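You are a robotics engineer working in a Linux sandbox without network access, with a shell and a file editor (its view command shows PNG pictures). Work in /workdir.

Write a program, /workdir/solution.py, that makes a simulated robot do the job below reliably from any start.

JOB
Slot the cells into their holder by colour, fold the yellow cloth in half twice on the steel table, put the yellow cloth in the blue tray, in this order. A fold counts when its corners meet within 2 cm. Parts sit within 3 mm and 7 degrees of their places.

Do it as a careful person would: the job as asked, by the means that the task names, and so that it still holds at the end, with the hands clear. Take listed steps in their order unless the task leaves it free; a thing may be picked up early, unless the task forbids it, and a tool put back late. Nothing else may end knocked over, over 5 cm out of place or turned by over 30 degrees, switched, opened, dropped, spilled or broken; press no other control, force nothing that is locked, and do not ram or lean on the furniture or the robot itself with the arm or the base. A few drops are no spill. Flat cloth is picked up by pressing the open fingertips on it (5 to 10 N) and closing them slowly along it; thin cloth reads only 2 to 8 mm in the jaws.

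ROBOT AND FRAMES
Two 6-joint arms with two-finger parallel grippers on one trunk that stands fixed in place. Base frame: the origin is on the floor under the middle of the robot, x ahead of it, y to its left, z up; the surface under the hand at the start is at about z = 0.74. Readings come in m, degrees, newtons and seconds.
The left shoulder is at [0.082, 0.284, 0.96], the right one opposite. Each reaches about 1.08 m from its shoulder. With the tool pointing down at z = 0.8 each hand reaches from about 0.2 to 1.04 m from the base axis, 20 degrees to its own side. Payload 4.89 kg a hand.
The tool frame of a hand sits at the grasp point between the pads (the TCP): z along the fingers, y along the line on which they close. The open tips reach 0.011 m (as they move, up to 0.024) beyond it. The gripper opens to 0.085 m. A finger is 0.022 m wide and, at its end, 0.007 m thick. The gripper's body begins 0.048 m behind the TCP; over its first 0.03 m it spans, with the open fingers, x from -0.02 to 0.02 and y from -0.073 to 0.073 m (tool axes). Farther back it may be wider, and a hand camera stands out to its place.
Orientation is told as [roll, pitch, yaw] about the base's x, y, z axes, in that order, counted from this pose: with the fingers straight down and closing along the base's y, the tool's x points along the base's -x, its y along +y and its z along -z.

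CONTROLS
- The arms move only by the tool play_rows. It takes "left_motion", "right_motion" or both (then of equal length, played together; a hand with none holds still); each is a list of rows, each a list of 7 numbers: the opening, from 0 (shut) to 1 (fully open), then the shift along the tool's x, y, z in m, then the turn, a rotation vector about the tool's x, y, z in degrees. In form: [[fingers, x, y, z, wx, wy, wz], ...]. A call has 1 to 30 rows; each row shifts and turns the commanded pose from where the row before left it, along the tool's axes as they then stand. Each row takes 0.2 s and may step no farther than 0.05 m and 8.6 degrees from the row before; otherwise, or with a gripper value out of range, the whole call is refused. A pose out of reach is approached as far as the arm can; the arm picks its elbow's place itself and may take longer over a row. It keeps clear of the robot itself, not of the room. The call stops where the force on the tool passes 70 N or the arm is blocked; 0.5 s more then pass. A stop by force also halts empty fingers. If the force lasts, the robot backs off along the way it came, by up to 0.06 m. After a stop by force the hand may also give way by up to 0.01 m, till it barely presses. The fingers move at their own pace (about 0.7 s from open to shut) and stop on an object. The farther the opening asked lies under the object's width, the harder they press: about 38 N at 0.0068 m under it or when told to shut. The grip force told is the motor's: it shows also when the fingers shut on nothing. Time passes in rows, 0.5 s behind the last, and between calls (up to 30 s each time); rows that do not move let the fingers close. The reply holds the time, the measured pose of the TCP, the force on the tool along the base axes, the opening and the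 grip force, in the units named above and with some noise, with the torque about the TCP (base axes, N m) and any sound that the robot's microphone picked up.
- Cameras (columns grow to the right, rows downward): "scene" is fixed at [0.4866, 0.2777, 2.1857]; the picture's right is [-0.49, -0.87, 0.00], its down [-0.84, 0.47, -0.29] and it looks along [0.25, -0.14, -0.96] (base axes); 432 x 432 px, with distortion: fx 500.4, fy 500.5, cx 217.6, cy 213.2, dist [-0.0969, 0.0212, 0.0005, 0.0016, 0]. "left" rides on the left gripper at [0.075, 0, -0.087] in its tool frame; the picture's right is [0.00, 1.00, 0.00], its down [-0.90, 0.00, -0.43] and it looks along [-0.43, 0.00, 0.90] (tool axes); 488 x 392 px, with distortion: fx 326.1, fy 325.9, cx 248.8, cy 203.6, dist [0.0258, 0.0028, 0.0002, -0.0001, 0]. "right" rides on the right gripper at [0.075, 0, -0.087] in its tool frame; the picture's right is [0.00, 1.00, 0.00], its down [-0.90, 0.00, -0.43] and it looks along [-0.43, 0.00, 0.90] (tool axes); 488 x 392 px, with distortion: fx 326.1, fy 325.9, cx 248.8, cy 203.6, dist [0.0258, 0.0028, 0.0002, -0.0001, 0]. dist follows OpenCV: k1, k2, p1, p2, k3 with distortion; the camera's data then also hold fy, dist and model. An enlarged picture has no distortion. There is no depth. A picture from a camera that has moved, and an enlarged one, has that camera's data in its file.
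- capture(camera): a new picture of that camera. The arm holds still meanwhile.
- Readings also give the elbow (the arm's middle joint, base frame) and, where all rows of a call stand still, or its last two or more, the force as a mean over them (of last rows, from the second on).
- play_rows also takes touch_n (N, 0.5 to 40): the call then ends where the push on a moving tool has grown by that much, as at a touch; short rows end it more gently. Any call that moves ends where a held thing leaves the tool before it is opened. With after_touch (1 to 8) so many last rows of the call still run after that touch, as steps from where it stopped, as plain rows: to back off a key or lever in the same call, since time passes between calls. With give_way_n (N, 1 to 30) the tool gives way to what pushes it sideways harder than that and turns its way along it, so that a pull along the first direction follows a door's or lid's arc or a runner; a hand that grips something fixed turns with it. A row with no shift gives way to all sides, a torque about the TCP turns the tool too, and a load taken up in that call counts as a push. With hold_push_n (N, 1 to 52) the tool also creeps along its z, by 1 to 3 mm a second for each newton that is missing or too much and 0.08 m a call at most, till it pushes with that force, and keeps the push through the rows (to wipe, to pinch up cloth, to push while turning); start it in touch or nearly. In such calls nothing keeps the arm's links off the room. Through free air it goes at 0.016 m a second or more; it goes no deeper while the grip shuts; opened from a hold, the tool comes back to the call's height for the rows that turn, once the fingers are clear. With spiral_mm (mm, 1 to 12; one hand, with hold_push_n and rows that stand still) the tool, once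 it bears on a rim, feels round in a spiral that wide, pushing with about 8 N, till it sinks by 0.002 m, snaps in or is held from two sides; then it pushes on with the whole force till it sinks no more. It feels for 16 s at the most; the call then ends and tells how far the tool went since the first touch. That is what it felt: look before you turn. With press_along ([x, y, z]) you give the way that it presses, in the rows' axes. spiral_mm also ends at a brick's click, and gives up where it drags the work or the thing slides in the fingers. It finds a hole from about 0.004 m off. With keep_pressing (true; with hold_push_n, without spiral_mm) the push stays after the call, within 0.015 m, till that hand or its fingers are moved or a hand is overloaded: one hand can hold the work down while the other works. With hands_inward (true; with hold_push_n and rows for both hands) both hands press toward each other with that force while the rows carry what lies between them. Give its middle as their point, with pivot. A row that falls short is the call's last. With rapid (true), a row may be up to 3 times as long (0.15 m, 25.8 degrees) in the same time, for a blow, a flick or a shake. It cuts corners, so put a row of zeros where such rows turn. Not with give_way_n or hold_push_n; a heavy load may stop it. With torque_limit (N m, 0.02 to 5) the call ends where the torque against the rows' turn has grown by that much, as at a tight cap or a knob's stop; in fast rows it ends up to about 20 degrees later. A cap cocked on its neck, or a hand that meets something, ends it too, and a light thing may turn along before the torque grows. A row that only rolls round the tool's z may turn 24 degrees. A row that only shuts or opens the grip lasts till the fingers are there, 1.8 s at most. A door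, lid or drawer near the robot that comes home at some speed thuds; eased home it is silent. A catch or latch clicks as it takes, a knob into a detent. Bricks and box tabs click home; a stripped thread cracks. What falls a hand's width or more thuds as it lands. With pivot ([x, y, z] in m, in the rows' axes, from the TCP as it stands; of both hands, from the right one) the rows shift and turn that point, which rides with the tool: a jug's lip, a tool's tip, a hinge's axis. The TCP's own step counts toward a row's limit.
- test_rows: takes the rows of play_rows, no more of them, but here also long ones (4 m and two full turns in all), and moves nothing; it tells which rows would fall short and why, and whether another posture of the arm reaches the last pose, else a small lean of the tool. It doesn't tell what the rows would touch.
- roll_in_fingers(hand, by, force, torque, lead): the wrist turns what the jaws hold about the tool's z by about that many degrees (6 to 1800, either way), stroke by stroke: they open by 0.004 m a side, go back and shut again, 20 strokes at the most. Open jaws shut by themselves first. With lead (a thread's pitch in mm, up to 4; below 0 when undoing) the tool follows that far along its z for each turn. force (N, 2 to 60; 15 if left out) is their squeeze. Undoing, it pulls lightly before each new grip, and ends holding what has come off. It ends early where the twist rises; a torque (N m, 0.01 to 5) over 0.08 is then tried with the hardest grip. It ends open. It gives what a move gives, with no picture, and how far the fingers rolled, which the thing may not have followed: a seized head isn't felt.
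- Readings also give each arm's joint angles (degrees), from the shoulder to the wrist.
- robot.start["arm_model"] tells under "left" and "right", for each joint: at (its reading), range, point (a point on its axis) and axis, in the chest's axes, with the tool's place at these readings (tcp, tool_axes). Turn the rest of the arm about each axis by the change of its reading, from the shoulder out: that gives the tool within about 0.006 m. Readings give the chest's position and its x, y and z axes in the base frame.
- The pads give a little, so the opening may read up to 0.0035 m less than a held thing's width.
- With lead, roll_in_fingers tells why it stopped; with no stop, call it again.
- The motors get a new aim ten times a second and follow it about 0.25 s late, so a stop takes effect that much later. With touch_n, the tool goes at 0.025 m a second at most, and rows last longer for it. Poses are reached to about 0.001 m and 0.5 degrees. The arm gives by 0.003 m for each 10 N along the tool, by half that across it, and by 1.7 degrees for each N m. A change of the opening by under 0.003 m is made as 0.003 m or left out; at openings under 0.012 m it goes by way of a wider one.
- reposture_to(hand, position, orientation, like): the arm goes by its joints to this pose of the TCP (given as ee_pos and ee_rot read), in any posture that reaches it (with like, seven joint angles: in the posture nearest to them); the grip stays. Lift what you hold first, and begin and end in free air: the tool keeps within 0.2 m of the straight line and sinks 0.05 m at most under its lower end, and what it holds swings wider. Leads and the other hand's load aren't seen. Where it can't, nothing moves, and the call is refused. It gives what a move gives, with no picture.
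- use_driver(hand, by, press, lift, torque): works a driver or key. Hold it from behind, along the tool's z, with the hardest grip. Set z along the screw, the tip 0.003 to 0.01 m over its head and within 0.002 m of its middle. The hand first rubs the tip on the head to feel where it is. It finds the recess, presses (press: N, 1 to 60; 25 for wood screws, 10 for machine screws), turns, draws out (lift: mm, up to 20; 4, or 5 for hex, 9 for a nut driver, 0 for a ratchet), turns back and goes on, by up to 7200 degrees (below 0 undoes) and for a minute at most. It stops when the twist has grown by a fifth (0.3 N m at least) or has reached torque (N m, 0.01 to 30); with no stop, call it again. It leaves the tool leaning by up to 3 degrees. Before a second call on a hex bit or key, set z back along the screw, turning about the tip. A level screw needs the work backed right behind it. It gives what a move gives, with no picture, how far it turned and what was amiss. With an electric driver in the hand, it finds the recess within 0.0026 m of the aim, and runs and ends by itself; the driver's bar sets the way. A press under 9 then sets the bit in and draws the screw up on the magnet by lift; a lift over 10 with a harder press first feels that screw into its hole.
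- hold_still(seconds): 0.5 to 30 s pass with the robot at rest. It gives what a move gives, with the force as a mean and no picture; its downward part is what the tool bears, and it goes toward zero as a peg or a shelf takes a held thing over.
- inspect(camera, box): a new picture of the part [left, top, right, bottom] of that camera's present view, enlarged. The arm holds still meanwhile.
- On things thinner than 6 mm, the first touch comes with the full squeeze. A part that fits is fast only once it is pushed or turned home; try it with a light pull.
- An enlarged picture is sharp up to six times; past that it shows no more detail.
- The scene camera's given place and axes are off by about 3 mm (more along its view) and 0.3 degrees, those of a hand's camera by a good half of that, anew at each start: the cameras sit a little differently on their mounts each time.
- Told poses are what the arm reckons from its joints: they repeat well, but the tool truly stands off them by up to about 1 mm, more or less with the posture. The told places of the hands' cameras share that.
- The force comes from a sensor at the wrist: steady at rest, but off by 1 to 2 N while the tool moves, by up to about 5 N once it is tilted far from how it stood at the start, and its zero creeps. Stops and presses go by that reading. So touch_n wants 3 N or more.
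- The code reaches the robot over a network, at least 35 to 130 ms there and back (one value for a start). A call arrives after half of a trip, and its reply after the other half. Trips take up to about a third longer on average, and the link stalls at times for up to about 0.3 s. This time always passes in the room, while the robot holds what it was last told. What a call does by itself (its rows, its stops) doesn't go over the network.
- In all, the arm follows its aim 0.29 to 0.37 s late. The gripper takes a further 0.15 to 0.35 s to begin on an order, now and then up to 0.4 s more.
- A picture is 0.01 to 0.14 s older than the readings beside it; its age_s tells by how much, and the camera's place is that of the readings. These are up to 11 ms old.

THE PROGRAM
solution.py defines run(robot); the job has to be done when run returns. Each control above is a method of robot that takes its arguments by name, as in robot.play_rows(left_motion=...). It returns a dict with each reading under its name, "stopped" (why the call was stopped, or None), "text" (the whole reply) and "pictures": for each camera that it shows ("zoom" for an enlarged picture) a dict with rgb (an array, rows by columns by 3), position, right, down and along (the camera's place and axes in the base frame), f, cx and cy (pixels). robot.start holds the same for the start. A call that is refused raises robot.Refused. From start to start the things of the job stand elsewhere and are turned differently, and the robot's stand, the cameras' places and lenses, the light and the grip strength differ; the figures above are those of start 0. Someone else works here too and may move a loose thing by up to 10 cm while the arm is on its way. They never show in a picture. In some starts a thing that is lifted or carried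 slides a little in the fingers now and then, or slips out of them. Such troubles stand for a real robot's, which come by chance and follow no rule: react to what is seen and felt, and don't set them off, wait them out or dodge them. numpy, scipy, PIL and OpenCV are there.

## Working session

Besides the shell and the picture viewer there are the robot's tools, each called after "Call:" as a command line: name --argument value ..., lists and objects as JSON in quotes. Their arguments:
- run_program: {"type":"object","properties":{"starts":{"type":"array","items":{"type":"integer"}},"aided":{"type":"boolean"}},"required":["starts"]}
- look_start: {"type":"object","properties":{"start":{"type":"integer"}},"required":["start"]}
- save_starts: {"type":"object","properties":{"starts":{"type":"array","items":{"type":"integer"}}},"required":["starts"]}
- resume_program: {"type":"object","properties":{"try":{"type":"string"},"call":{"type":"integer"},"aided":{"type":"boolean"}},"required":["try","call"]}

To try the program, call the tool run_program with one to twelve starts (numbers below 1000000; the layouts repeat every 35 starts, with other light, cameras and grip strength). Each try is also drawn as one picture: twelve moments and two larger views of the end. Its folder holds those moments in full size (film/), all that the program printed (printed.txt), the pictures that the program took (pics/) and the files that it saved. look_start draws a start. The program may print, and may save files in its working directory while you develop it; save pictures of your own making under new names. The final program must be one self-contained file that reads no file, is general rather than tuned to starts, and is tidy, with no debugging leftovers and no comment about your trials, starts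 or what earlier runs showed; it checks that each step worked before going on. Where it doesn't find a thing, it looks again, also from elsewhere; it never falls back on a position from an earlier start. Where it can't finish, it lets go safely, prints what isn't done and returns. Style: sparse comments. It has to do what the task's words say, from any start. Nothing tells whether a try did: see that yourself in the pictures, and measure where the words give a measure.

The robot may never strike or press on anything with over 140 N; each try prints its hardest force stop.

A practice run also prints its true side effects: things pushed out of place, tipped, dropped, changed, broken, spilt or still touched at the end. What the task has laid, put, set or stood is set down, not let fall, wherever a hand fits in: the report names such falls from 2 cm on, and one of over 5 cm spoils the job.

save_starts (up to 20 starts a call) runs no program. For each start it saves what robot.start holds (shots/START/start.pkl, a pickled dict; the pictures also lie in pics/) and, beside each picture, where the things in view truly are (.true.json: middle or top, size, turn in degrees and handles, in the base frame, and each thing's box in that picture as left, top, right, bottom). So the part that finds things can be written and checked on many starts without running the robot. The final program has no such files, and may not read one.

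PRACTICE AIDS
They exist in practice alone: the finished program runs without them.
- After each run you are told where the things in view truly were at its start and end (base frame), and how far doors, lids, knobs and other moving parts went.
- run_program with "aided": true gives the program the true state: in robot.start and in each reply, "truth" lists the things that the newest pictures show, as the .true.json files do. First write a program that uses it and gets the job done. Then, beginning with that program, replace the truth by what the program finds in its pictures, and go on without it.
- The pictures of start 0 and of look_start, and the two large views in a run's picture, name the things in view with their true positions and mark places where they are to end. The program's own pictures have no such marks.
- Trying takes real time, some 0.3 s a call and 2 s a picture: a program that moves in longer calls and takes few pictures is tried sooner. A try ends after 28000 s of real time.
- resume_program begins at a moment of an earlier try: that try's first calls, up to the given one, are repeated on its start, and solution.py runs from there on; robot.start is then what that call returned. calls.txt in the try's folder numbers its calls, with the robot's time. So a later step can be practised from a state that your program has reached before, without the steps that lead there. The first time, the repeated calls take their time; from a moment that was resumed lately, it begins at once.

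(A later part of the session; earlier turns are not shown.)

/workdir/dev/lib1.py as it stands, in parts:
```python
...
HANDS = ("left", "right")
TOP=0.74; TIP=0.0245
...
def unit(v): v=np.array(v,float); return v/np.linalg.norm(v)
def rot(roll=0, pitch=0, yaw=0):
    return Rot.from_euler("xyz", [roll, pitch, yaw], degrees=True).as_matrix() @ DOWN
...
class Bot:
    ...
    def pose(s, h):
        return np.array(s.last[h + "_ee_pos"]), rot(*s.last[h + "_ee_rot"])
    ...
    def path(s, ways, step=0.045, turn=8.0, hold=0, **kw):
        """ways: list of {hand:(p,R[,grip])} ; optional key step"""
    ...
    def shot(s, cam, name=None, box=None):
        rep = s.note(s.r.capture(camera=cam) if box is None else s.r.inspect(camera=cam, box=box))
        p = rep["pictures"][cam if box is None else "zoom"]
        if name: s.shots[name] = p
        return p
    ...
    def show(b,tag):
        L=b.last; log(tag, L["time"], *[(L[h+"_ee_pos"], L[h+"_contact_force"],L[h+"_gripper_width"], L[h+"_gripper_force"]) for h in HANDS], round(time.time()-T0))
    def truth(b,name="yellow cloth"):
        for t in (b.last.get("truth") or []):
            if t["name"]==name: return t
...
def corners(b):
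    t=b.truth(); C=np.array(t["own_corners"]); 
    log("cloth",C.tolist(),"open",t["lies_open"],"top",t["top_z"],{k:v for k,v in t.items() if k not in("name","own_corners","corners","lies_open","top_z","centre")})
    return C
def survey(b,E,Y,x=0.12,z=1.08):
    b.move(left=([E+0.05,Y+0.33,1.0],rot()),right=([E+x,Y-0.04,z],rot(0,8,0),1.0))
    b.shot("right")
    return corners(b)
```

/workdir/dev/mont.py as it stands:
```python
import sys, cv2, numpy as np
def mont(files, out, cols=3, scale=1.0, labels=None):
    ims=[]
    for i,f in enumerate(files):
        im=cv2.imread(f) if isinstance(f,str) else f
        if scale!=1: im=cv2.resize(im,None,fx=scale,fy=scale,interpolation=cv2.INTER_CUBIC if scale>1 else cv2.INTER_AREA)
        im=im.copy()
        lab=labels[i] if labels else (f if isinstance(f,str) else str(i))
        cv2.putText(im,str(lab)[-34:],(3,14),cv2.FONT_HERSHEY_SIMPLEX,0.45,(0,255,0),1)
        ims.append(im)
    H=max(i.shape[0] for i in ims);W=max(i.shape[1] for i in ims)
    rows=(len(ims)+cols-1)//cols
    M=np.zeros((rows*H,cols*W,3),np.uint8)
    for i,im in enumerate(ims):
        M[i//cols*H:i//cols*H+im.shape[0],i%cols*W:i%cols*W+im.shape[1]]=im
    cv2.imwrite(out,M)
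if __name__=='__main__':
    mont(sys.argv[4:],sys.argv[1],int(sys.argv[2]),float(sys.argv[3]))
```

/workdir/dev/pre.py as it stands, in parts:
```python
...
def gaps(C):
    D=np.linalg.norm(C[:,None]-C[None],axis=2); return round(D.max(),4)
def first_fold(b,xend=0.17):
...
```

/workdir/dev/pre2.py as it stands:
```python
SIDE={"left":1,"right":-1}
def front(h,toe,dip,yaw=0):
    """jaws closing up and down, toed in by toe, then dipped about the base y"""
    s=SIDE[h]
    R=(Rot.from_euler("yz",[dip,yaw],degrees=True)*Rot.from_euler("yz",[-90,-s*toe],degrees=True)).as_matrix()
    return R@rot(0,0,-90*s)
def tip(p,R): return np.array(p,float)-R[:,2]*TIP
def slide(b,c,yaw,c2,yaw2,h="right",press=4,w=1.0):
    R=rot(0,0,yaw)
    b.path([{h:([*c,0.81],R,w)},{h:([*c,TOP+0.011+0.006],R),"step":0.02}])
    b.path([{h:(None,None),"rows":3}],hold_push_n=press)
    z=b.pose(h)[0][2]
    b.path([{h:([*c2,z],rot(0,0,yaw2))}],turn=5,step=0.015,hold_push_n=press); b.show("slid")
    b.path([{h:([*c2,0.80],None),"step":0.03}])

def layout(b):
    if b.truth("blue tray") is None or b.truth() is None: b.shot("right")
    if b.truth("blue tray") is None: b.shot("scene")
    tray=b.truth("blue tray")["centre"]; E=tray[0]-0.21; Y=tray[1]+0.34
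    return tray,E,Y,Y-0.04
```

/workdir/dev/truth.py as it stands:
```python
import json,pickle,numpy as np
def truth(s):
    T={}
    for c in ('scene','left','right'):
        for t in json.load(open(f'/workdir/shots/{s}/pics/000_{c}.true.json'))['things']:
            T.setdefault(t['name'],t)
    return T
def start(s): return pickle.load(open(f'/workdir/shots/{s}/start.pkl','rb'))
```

```bash
cd /workdir; cat > dev/kin.py <<'EOF'
import numpy as np
exec(open('/workdir/dev/lib1.py').read()); exec(open('/workdir/dev/pre2.py').read())
def ik(h,p,R):
    s=SIDE[h]; B=np.array([0.06,0.42*s,0.96]); z=R[:,2]; W=np.array(p)-0.242*z-B
    rho=np.hypot(W[0],W[1]); th=np.arctan2(W[1],W[0])+s*np.arcsin(0.134/rho)
    a=np.array([np.cos(th),np.sin(th),0]); m=np.array([-a[1],a[0],0])
    l=np.cross(z,m); l/=np.linalg.norm(l); P=W-0.1*l; r,hh=P@a,P[2]
    c=(r*r+hh*hh-0.425**2-0.392**2)/(2*0.425*0.392)
    slack=0.817-np.hypot(r,hh)
    q3=np.arccos(np.clip(c,-1,1)); q2=np.arctan2(r,hh)-np.arctan2(0.392*np.sin(q3),0.425+0.392*np.cos(q3))
    q4=q2+q3+np.pi/2-np.arctan2(l@a,l[2]); q5=np.arccos(np.clip(-s*z@m,-1,1))
    q6=-s*np.arctan2(-R[:,1]@l,-R[:,0]@l)
    return np.degrees([-s*th,q2,q3,q4,q5,q6]).round(0),round(slack,3)
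if __name__=="__main__":
    E=0.58; yc=-0.043; d=0.057
    for h in HANDS:
        R=front(h,20,20); print(ik(h,tip([E-0.016,yc+SIDE[h]*d,TOP],R),R))
    print(ik("left",[0.6749,0.382,1.0841],rot()),ik("right",[0.6642,-0.2302,0.9958],rot()))
    for E,yc in ((0.58,0),(0.58,-0.13),(0.68,0),(0.68,-0.13)):
      print(E,yc)
      for x,z,dip in ((-0.05,-0.01,25),(-0.016,0.02,25),(-0.05,0.31,90),(0.29,0.05,65),(0.29,0.05,55)):
        print("  ",x,z,dip,*[ik(h,tip([E+x,yc+SIDE[h]*d,TOP+z],front(h,20,dip)),front(h,20,dip)) for h in HANDS])
EOF
python3 dev/kin.py
```

```text
(array([ 31.,  68., 117., 256.,  99.,  80.]), np.float64(0.391))
(array([ 18.,  69., 126., 267.,  87.,  84.]), np.float64(0.444))
(array([-9., 15., 81., 96., 90.,  9.]), np.float64(0.196)) (array([  5.,  20.,  88., 108.,  90.,  -5.]), np.float64(0.228))
0.58 0
   -0.05 -0.01 25 (array([ 27.,  67., 126., 260.,  94.,  79.]), np.float64(0.448)) (array([ 27.,  67., 126., 260.,  94.,  79.]), np.float64(0.448))
   -0.016 0.02 25 (array([ 24.,  61., 126., 254.,  92.,  80.]), np.float64(0.443)) (array([ 24.,  61., 126., 254.,  92.,  80.]), np.float64(0.443))
   -0.05 0.31 90 (array([ 16.,   6.,  97., 109.,  71.,  73.]), np.float64(0.277)) (array([ 16.,   6.,  97., 109.,  71.,  73.]), np.float64(0.277))
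   0.29 0.05 65 (array([ 11.,  54.,  74., 156.,  75.,  80.]), np.float64(0.162)) (array([ 11.,  54.,  74., 156.,  75.,  80.]), np.float64(0.162))
   0.29 0.05 55 (array([ 11.,  55.,  79., 172.,  77.,  80.]), np.float64(0.188)) (array([ 11.,  55.,  79., 172.,  77.,  80.]), np.float64(0.188))
0.58 -0.13
   -0.05 -0.01 25 (array([ 42.,  65., 111., 242., 109.,  73.]), np.float64(0.356)) (array([  2.,  73., 138., 276.,  72.,  89.]), np.float64(0.52))
   -0.016 0.02 25 (array([ 39.,  61., 111., 238., 106.,  74.]), np.float64(0.351)) (array([  2.,  65., 137., 267.,  71.,  89.]), np.float64(0.515))
   -0.05 0.31 90 (array([ 28.,  17.,  86., 112.,  72.,  60.]), np.float64(0.217)) (array([  1.,  -1., 104., 103.,  70.,  89.]), np.float64(0.313))
   0.29 0.05 65 (array([ 20.,  61.,  59., 150.,  79.,  71.]), np.float64(0.104)) (array([  1.,  50.,  82., 157.,  70.,  89.]), np.float64(0.202))
   0.29 0.05 55 (array([ 21.,  61.,  65., 165.,  83.,  73.]), np.float64(0.127)) (array([  1.,  50.,  88., 174.,  70.,  89.]), np.float64(0.23))
0.68 0
   -0.05 -0.01 25 (array([ 21.,  66., 116., 248.,  89.,  81.]), np.float64(0.383)) (array([ 21.,  66., 116., 248.,  89.,  81.]), np.float64(0.383))
   -0.016 0.02 25 (array([ 19.,  61., 114., 242.,  87.,  82.]), np.float64(0.371)) (array([ 19.,  61., 114., 242.,  87.,  82.]), np.float64(0.371))
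   -0.05 0.31 90 (array([ 13.,  18.,  82., 105.,  71.,  76.]), np.float64(0.202)) (array([ 13.,  18.,  82., 105.,  71.,  76.]), np.float64(0.202))
   0.29 0.05 65 (array([ 10.,  67.,  47., 141.,  74.,  81.]), np.float64(0.067)) (array([ 10.,  67.,  47., 141.,  74.,  81.]), np.float64(0.067))
   0.29 0.05 55 (array([ 10.,  65.,  56., 159.,  76.,  82.]), np.float64(0.094)) (array([ 10.,  65.,  56., 159.,  76.,  82.]), np.float64(0.094))
0.68 -0.13
   -0.05 -0.01 25 (array([ 35.,  67., 102., 234., 102.,  76.]), np.float64(0.299)) (array([  1.,  67., 126., 258.,  71.,  89.]), np.float64(0.445))
   -0.016 0.02 25 (array([ 33.,  64., 100., 229., 100.,  77.]), np.float64(0.289)) (array([  1.,  61., 124., 250.,  71.,  89.]), np.float64(0.432))
   -0.05 0.31 90 (array([ 24.,  28.,  70., 106.,  72.,  65.]), np.float64(0.147)) (array([  1.,  12.,  89., 101.,  70.,  89.]), np.float64(0.235))
   0.29 0.05 65 (array([ 18.,  79.,  22., 130.,  78.,  73.]), np.float64(0.015)) (array([  1.,  61.,  58., 144.,  70.,  89.]), np.float64(0.102))
   0.29 0.05 55 (array([ 19.,  75.,  36., 150.,  81.,  75.]), np.float64(0.039)) (array([  1.,  60.,  66., 161.,  70.,  89.]), np.float64(0.131))
```

```bash
cd /workdir; cat > dev/e10.py <<'EOF'
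def held(b,*hs):
    for h in hs:
        if b.last[h+"_gripper_width"]<0.0008: raise RuntimeError("empty "+h)
def second_fold(b,tray,E,Y,y):
    C=corners(b)[:,:2]
    mid=C.mean(0); v=unit(C[0]+C[3]-C[1]-C[2]); u=np.array([v[1],-v[0]]); yaw=np.degrees(np.arctan2(u[1],u[0]))
    slide(b,mid+u*0.079,yaw,[E+0.1575-0.033,y],92)
    C=survey(b,E,Y,0.08,1.0); print("turned",(C-[E,y,0]).round(3).tolist())
    yr=(C[0,1]+C[3,1])/2; yc=yr+0.079; d=0.079-0.022
    def at(x,z,dip,g=None,**k):
        return {**{h:(tip([E+x,yc+SIDE[h]*d,TOP+z],front(h,20,dip)),front(h,20,dip))+(() if g is None else (g,)) for h in HANDS},**k}
    b.path([dict(right=([E-0.05,yc-0.15,0.95],rot(0,0,90),0.75),left=([E-0.05,yc+0.15,0.95],rot(0,0,-90),0.75)),at(-0.06,0.06,30),at(-0.04,-0.01,30),at(-0.013,-0.002,30,step=0.02)]); b.shot("right")
    b.path([at(-0.013,-0.002,30,g) for g in (0.6,0.45,0.3,0.15,0,0)]); b.show("clamped"); b.shot("right"); b.shot("left"); held(b,*HANDS)
    b.path([at(0.0,0.06,45),at(0.03,0.2,70),at(0.0,0.31,90),at(-0.05,0.31,90)],step=0.03); b.show("hang"); b.shot("scene"); corners(b)
    b.path([at(-0.05,0.2,90),at(0.1,0.13,80),at(0.285,0.05,60)],step=0.025); b.show("drag")
    b.shot("scene"); C=corners(b); print("dragged",(C-[E,yc,0]).round(3).tolist())
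    b.path([at(0.19,0.10,55),at(0.11,0.06,40),at(0.04,0.015,30)],step=0.02); b.show("back"); b.shot("left"); b.shot("right"); corners(b)
    b.path([at(0.04,0.015,30,0.2,rows=3),at(-0.01,0.04,30,step=0.015),at(-0.06,0.1,40)])
    b.path([dict(right=([E-0.02,yc-0.15,0.95],rot(0,0,90),1.0),left=([E-0.02,yc+0.2,0.95],rot(0,0,-90),1.0))])
    C=survey(b,E,Y,0.05,0.93); print("gap2",gaps(C),(C-[E,yc,0]).round(3).tolist())
    return C
def transfer(b,tray,E,Y,y,C):
    K=C[:,:2].mean(0); c=K+0.079
    slide(b,c,0,[E-0.042+0.1117,y],-45)
    C=survey(b,E,Y,0.0,0.93); print("slid",gaps(C),(C-[E,y,0]).round(3).tolist())
    yc=C[:,1].mean()
    def one(p,dip,yaw=0,g=None,**k):
        R=front("right",0,dip,yaw); return dict(right=(tip(p,R),R)+(() if g is None else (g,)),**k)
    p=[E-0.011,yc,TOP-0.001]
    b.path([dict(right=([E-0.05,yc,0.95],rot(0,0,90),0.75)),one([E-0.06,yc,0.80],30),one([E-0.04,yc,0.73],30),one(p,30,step=0.02)]); b.shot("right")
    b.path([one(p,30,0,g) for g in (0.6,0.45,0.3,0.15,0,0)]); b.show("clamped"); b.shot("right"); held(b,"right")
    b.path([one([E,yc,TOP+0.06],45),one([E+0.03,yc,TOP+0.17],70),one([E+0.05,yc,TOP+0.24],90)],step=0.025); b.show("hang"); b.shot("scene"); corners(b)
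    T=np.array([tray[0],tray[1],0.744]); e=unit([1,1,0]); up=np.array([0,0,1])
    b.path([one(T+e*0.09+up*0.24,90,45),one(T+e*0.085+up*0.185,90,45)],step=0.03)
    b.path([one(T+e*0.04+up*0.135,80,45),one(T-e*0.02+up*0.07,65,45),one(T-e*0.07+up*0.02,50,45)],step=0.015); b.show("laid"); b.shot("scene"); corners(b)
    q=T-e*0.07+up*0.02
    b.path([one(q,50,45,0.2,rows=3),one(q-e*0.035+up*0.035,50,45,step=0.015),one(q-e*0.04+up*0.1,60,45),dict(right=([T[0]-0.05,T[1],0.96],rot(),1))])
    b.shot("right"); C=corners(b); print("gap3",gaps(C),(C-T).round(3).tolist())
def run(robot):
    b = Bot(robot)
    tray,E,Y,y=layout(b)
    C=second_fold(b,tray,E,Y,y)
    if gaps(C)<0.05: transfer(b,tray,E,Y,y,C)
EOF
cat dev/lib1.py dev/pre.py dev/pre2.py dev/e10.py > solution.py
```

```text
(no output)
```

Call:
resume_program --try "011_start1" --call 17 --aided true

```text
start 1: the program ran to its end; ended at 141 s after 39 calls; force stops 0; side effects: none; picture: runs/016_start1/film.png
truly, at the start (base frame, m): red reference cell middle [0.859, 0.511, 0.764], turned 95.0 degrees; orange reference cell middle [0.67, 0.192, 0.764], turned 160.0 degrees; yellow reference cell middle [0.74, 0.27, 0.764], turned -51.0 degrees; green reference cell middle [0.722, 0.491, 0.764], turned -72.0 degrees; blue reference cell middle [0.627, 0.205, 0.764], turned 122.0 degrees; purple reference cell middle [0.672, 0.29, 0.764], turned 136.0 degrees; pink reference cell middle [0.86, 0.135, 0.764], turned -57.0 degrees; white reference cell middle [0.689, 0.461, 0.764], turned 90.0 degrees; black reference cell middle [0.633, 0.253, 0.764], turned 58.0 degrees; yellow cloth middle [0.759, -0.023, 0.758], its own corners [[0.753, 0.042, 0.742], [0.835, -0.063, 0.741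], [0.778, -0.127, 0.741], [0.608, 0.02, 0.741]], 31% lying open; steel table top [0.974, -0.01, 0.74], turned -90.0 degrees; cel tray top [0.79, -0.35, 0.744], turned -90.0 degrees; wooden cell holder middle [0.86, 0.3, 0.753], turned -90.0 degrees; blue tray middle [0.79, -0.35, 0.751], turned -90.0 degrees
truly, at the end (base frame, m): red reference cell middle [0.859, 0.511, 0.764], turned 95.0 degrees; pink reference cell middle [0.86, 0.135, 0.764], turned -57.0 degrees; yellow cloth middle [0.785, -0.357, 0.752], its own corners [[0.695, -0.423, 0.745], [0.734, -0.42, 0.751], [0.732, -0.413, 0.75], [0.75, -0.387, 0.745]], 27% lying open; steel table top [0.974, -0.01, 0.74], turned -90.0 degrees; cel tray top [0.79, -0.35, 0.744], turned -90.0 degrees; blue tray middle [0.79, -0.35, 0.751], turned -90.0 degrees; wooden cell holder middle [0.86, 0.3, 0.753], turned -90.0 degrees
turned [[-0.031, -0.081, 0.733], [0.277, -0.085, 0.741], [0.281, -0.082, 0.741], [-0.028, -0.073, 0.731]]
dragged [[0.273, -0.083, 0.808], [0.019, -0.076, 0.743], [0.016, -0.069, 0.743], [0.273, -0.072, 0.8]]
gap2 0.0466 [[-0.028, -0.09, 0.729], [0.015, -0.077, 0.741], [0.012, -0.07, 0.742], [-0.022, -0.084, 0.721]]
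slid 0.0464 [[-0.049, 0.008, 0.705], [-0.024, -0.013, 0.738], [-0.021, -0.005, 0.739], [-0.028, 0.007, 0.7]]
gap3 0.0657 [[-0.095, -0.073, 0.001], [-0.056, -0.07, 0.007], [-0.058, -0.063, 0.006], [-0.04, -0.037, 0.001]]
```

```bash
cd /workdir; R=$(ls -d runs/*|tail -1); grep -v ^cloth $R/log.txt | cut -c1-200; python3 dev/mont.py view/a.png 5 0.8 $(ls $R/pics/*.png | tail -n +2 | head -15)
```

```text
slid 57.7 ([0.6299, 0.3191, 1.0], [0.2, -0.4, -0.8], 0.0216, 0.0) ([0.7051, -0.0502, 0.7526], [-1.2, -0.2, 4.3], 0.0851, 0.7) 33
clamped 71.4 ([0.5473, 0.017, 0.7543], [2.8, -0.2, 12.9], 0.0039, 22.4) ([0.5469, -0.1133, 0.7518], [-2.1, 1.7, 7.2], 0.0123, 20.5) 65
hang 75.2 ([0.5359, 0.0167, 1.0681], [1.5, -0.1, -1.2], 0.0028, 21.5) ([0.5319, -0.1131, 1.0708], [-1.6, 0.6, -1.0], 0.012, 19.2) 92
drag 80.0 ([0.8526, 0.0186, 0.8092], [0.9, -1.3, -0.1], 0.0028, 21.7) ([0.8531, -0.1133, 0.8096], [-3.0, 2.5, 2.2], 0.012, 19.7) 120
back 84.1 ([0.6, 0.0182, 0.7665], [1.8, -0.9, 1.4], 0.0028, 21.6) ([0.6001, -0.1129, 0.7668], [-2.8, 0.4, 5.0], 0.0115, 18.9) 142
slid 102.8 ([0.6307, 0.3191, 1.0005], [0.0, -0.5, -0.6], 0.0851, 0.1) ([0.6502, -0.0503, 0.7545], [0.0, -0.2, 4.1], 0.0851, 1.0) 209
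clamped 123.7 ([0.6292, 0.3205, 1.0002], [0.3, -0.3, -0.4], 0.0851, 0.1) ([0.5475, -0.0514, 0.7528], [-2.1, -0.6, 9.2], 0.0073, 10.4) 280
hang 126.9 ([0.6294, 0.3205, 1.0001], [0.1, -0.4, -0.4], 0.0851, 0.0) ([0.6317, -0.0504, 1.0029], [0.1, 0.5, -0.2], 0.0048, 21.6) 306
laid 134.5 ([0.6297, 0.3202, 1.0], [-0.2, -0.6, -0.5], 0.0851, 0.0) ([0.7279, -0.4105, 0.7834], [-2.3, 1.1, 1.5], 0.0045, 22.1) 361
```

View /workdir/view/a.png

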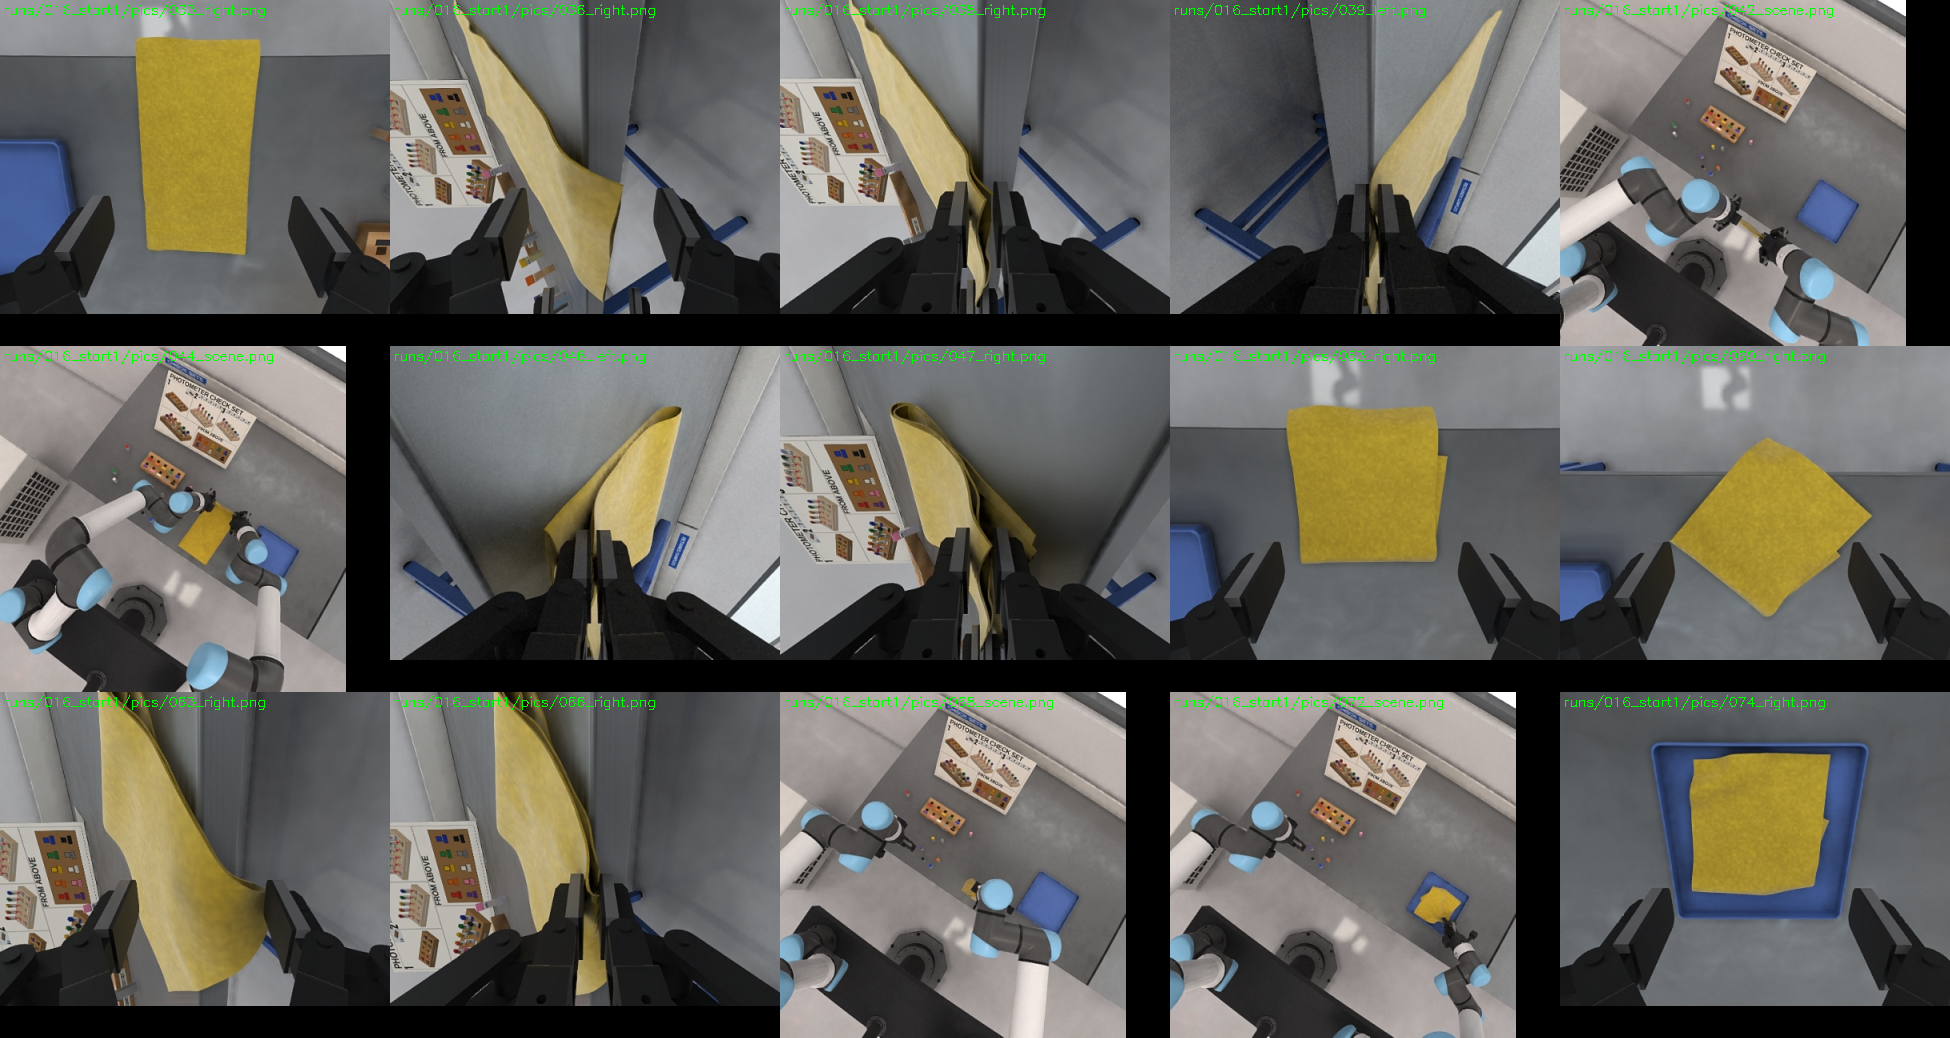

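```bash
cd /workdir; R=$(ls -d runs/*|tail -1); grep ^cloth $R/log.txt | cut -c1-200; python3 dev/mont.py view/a.png 3 1.3 $R/pics/038_right.png $R/pics/046_left.png $R/pics/047_right.png
```

```text
cloth [[0.609, 0.108, 0.743], [0.608, -0.208, 0.741], [0.611, -0.211, 0.741], [0.614, 0.104, 0.742]] open 0.52 top 0.75 {}
cloth [[0.549, -0.131, 0.733], [0.857, -0.135, 0.741], [0.861, -0.132, 0.741], [0.552, -0.123, 0.731]] open 0.5 top 0.748 {}
cloth [[0.53, -0.131, 1.069], [0.506, -0.132, 0.759], [0.5, -0.13, 0.753], [0.527, -0.12, 1.063]] open 0.06 top 1.07 {}
cloth [[0.853, -0.131, 0.808], [0.599, -0.124, 0.743], [0.596, -0.117, 0.743], [0.853, -0.12, 0.8]] open 0.44 top 0.81 {}
cloth [[0.599, -0.13, 0.763], [0.598, -0.124, 0.741], [0.595, -0.117, 0.741], [0.604, -0.119, 0.759]] open 0.26 top 0.768 {}
cloth [[0.552, -0.138, 0.729], [0.595, -0.125, 0.741], [0.592, -0.118, 0.742], [0.558, -0.132, 0.721]] open 0.29 top 0.761 {}
cloth [[0.531, -0.042, 0.705], [0.556, -0.063, 0.738], [0.559, -0.055, 0.739], [0.552, -0.043, 0.7]] open 0.3 top 0.76 {}
cloth [[0.627, -0.046, 0.968], [0.631, -0.063, 0.988], [0.632, -0.055, 0.985], [0.62, -0.046, 0.952]] open 0.09 top 1.0 {}
cloth [[0.741, -0.395, 0.751], [0.743, -0.413, 0.771], [0.74, -0.406, 0.77], [0.749, -0.387, 0.745]] open 0.25 top 0.782 {}
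cloth [[0.695, -0.423, 0.745], [0.734, -0.42, 0.751], [0.732, -0.413, 0.75], [0.75, -0.387, 0.745]] open 0.27 top 0.775 {}
```

View /workdir/view/a.png

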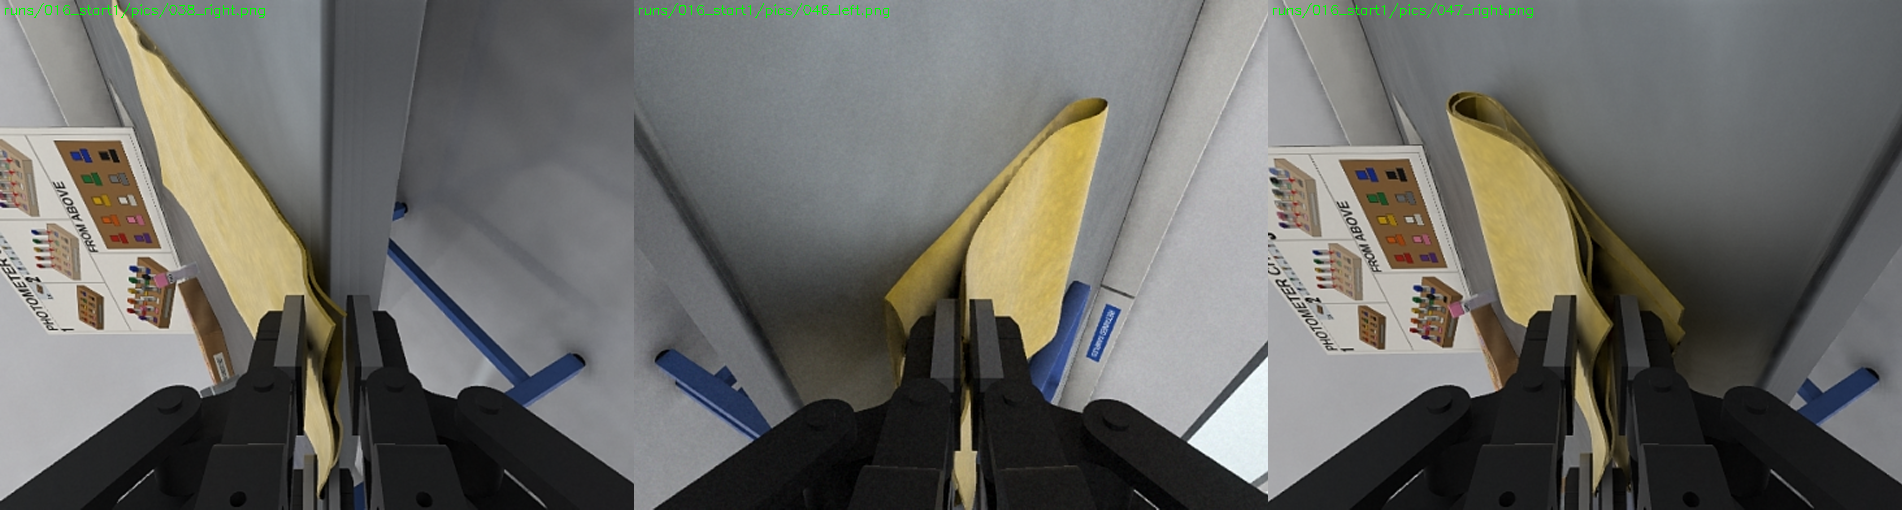

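```bash
cd /workdir; cat > dev/e12.py <<'EOF'
def held(b,*hs):
    for h in hs:
        if b.last[h+"_gripper_width"]<0.0008: raise RuntimeError("empty "+h)
def tiplen(w): f=w/0.085; return 0.0245-0.0135*(0.8*f*f+0.2*f)
def lower(p,R,w):
    up=R[:,1]*np.sign(R[2,1]); return np.array(p,float)+up*w/2-R[:,2]*tiplen(w)
def scoop(b,spots,w=0.05):
    """spots {hand:(tip xy,R)}"""
    def at(dx,z,w,g=None,**k): return {**{h:(lower([p[0]+dx,p[1],TOP+z],R,w),R,(w if g is None else g)/0.085) for h,(p,R) in spots.items()},**k}
    b.path([at(-0.05,0.04,w),at(-0.035,-0.03,w),at(0.001,-0.03,w,step=0.02),at(0,0.002,w,step=0.01)]); b.show("under"); b.shot("right")
    ws=np.linspace(w,0,8)
    b.path([at(0,0.002,max(a,0.003),c) for a,c in zip(ws,list(ws[1:])+[0])],hold=2); b.show("clamped"); b.shot("right")
    held(b,*spots)
def feel_edge(b,E,y):
    R=rot(0,0,0)
    b.path([dict(right=([E-0.04,y,0.82],R,0.0)),dict(right=([E-0.035,y,0.752],R))])
    b.path([dict(right=([E+0.0,y,0.752],R))],step=0.004,touch_n=4); b.show("edge")
    print("edge",round(b.pose("right")[0][0]+0.011-E,4),b.last["right_contact_force"])
    b.path([dict(right=([E-0.04,y,0.755],R)),dict(right=([E-0.04,y,0.85],R,1.0))])
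def second_fold(b,tray,E,Y,y,C):
    C=C[:,:2]
    mid=C.mean(0); v=unit(C[0]+C[3]-C[1]-C[2]); u=np.array([v[1],-v[0]]); yaw=np.degrees(np.arctan2(u[1],u[0]))
    slide(b,mid+u*0.079,yaw,[E+0.1575-0.033,y],92)
    C=survey(b,E,Y,0.08,1.0); print("turned",(C-[E,y,0]).round(3).tolist())
    yr=(C[0,1]+C[3,1])/2; yc=yr+0.079; d=0.079-0.02
    def at(x,z,dip,g=None,**k):
        return {**{h:(tip([E+x,yc+SIDE[h]*d,TOP+z],front(h,15,dip)),front(h,15,dip))+(() if g is None else (g,)) for h in HANDS},**k}
    b.path([dict(right=([E-0.05,yc-0.15,0.95],rot(0,0,90),0.6),left=([E-0.05,yc+0.15,0.95],rot(0,0,-90),0.6))])
    scoop(b,{h:([E-0.013,yc+SIDE[h]*d],front(h,15,26)) for h in HANDS})
    b.path([at(0.0,0.06,45),at(0.03,0.2,70),at(0.0,0.31,90),at(-0.05,0.31,90)],step=0.03); b.show("hang")
    b.path([at(-0.05,0.2,90),at(0.1,0.13,80),at(0.295,0.05,60)],step=0.025); b.show("drag")
    b.path([at(0.2,0.09,60),at(0.12,0.06,65),at(0.06,0.04,70)],step=0.02); b.shot("left"); b.shot("right"); print("hover",(corners(b)-[E,yc,0]).round(3).tolist())
    b.path([at(0.045,0.018,70)],step=0.01); b.show("back")
    b.path([at(0.045,0.018,70,g) for g in (0.2,0.4,0.6,0.8)],hold=2); b.shot("right"); print("open",(corners(b)-[E,yc,0]).round(3).tolist())
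    b.path([at(0.04,0.06,70,step=0.02),dict(right=([E-0.02,yc-0.15,0.95],rot(0,0,90),1.0),left=([E-0.02,yc+0.2,0.95],rot(0,0,-90),1.0))])
    C=survey(b,E,Y,0.05,0.93); print("gap2",gaps(C),(C-[E,yc,0]).round(3).tolist())
    return C
def transfer(b,tray,E,Y,y,C):
    K=C[:,:2].mean(0); c=K+0.079
    slide(b,c,0,[E-0.04+0.1117,y],-46)
    C=survey(b,E,Y,0.0,0.93); print("slid",gaps(C),(C-[E,y,0]).round(3).tolist())
    yc=C[:,1].mean()
    def one(p,dip,yaw=0,g=None,**k):
        R=front("right",0,dip,yaw); return dict(right=(tip(p,R),R)+(() if g is None else (g,)),**k)
    b.path([dict(right=([E-0.05,yc,0.95],rot(0,0,90),0.6))])
    scoop(b,{"right":([E-0.01,yc],front("right",0,26))})
    b.path([one([E,yc,TOP+0.06],45),one([E+0.03,yc,TOP+0.17],70),one([E+0.05,yc,TOP+0.24],90)],step=0.025); b.show("hang")
    T=np.array([tray[0],tray[1],0.744]); e=unit([1,1,0]); up=np.array([0,0,1])
    b.path([one(T+e*0.09+up*0.24,90,45),one(T+e*0.085+up*0.185,90,45)],step=0.03)
    q=T-e*0.07+up*0.016
    b.path([one(T+e*0.04+up*0.135,80,45),one(T-e*0.02+up*0.07,70,45),one(q,70,45)],step=0.015); b.show("laid")
    b.path([one(q,70,45,g) for g in (0.2,0.4,0.6,0.75)],hold=2); b.show("opened"); b.shot("right"); corners(b)
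    b.path([one(q+up*0.05,70,45,step=0.015),dict(right=([T[0]-0.05,T[1],0.96],rot(),1))])
    b.shot("right"); C=corners(b); print("gap3",gaps(C),(C-T).round(3).tolist())
def run(robot):
    b = Bot(robot)
    tray,E,Y,y,C,var=first_fold(b)
    print("gap1",(C[3]-C[0]).round(3),(C[2]-C[1]).round(3))
    feel_edge(b,E,y)
    C=second_fold(b,tray,E,Y,y,C)
    if gaps(C)<0.05: transfer(b,tray,E,Y,y,C)
EOF
cat dev/lib1.py dev/pre.py dev/pre2.py dev/e12.py > solution.py; python3 -c "
import sys; sys.path.insert(0,'dev')
from truth import *
for s in range(35):
    T=truth(s); t=T['steel table']['top']; print(s,round(t[0]-0.394,2),t[1],end=' | ')"
```

```text
0 0.68 -0.06 | 1 0.58 -0.01 | 2 0.68 -0.01 | 3 0.63 -0.11 | 4 0.68 -0.11 | 5 0.58 -0.01 | 6 0.68 0.04 | 7 0.58 -0.01 | 8 0.63 -0.01 | 9 0.58 -0.11 | 10 0.58 -0.01 | 11 0.58 0.04 | 12 0.58 -0.06 | 13 0.63 -0.06 | 14 0.58 0.04 | 15 0.58 -0.06 | 16 0.58 0.04 | 17 0.58 -0.06 | 18 0.63 -0.16 | 19 0.68 0.04 | 20 0.63 0.04 | 21 0.58 -0.06 | 22 0.58 -0.11 | 23 0.63 -0.06 | 24 0.68 -0.06 | 25 0.58 -0.06 | 26 0.68 -0.11 | Traceback (most recent call last):
  File "<string>", line 5, in <module>
    T=truth(s); t=T['steel table']['top']; print(s,round(t[0]-0.394,2),t[1],end=' | ')
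                  ~^^^^^^^^^^^^^^^
KeyError: 'steel table'
```

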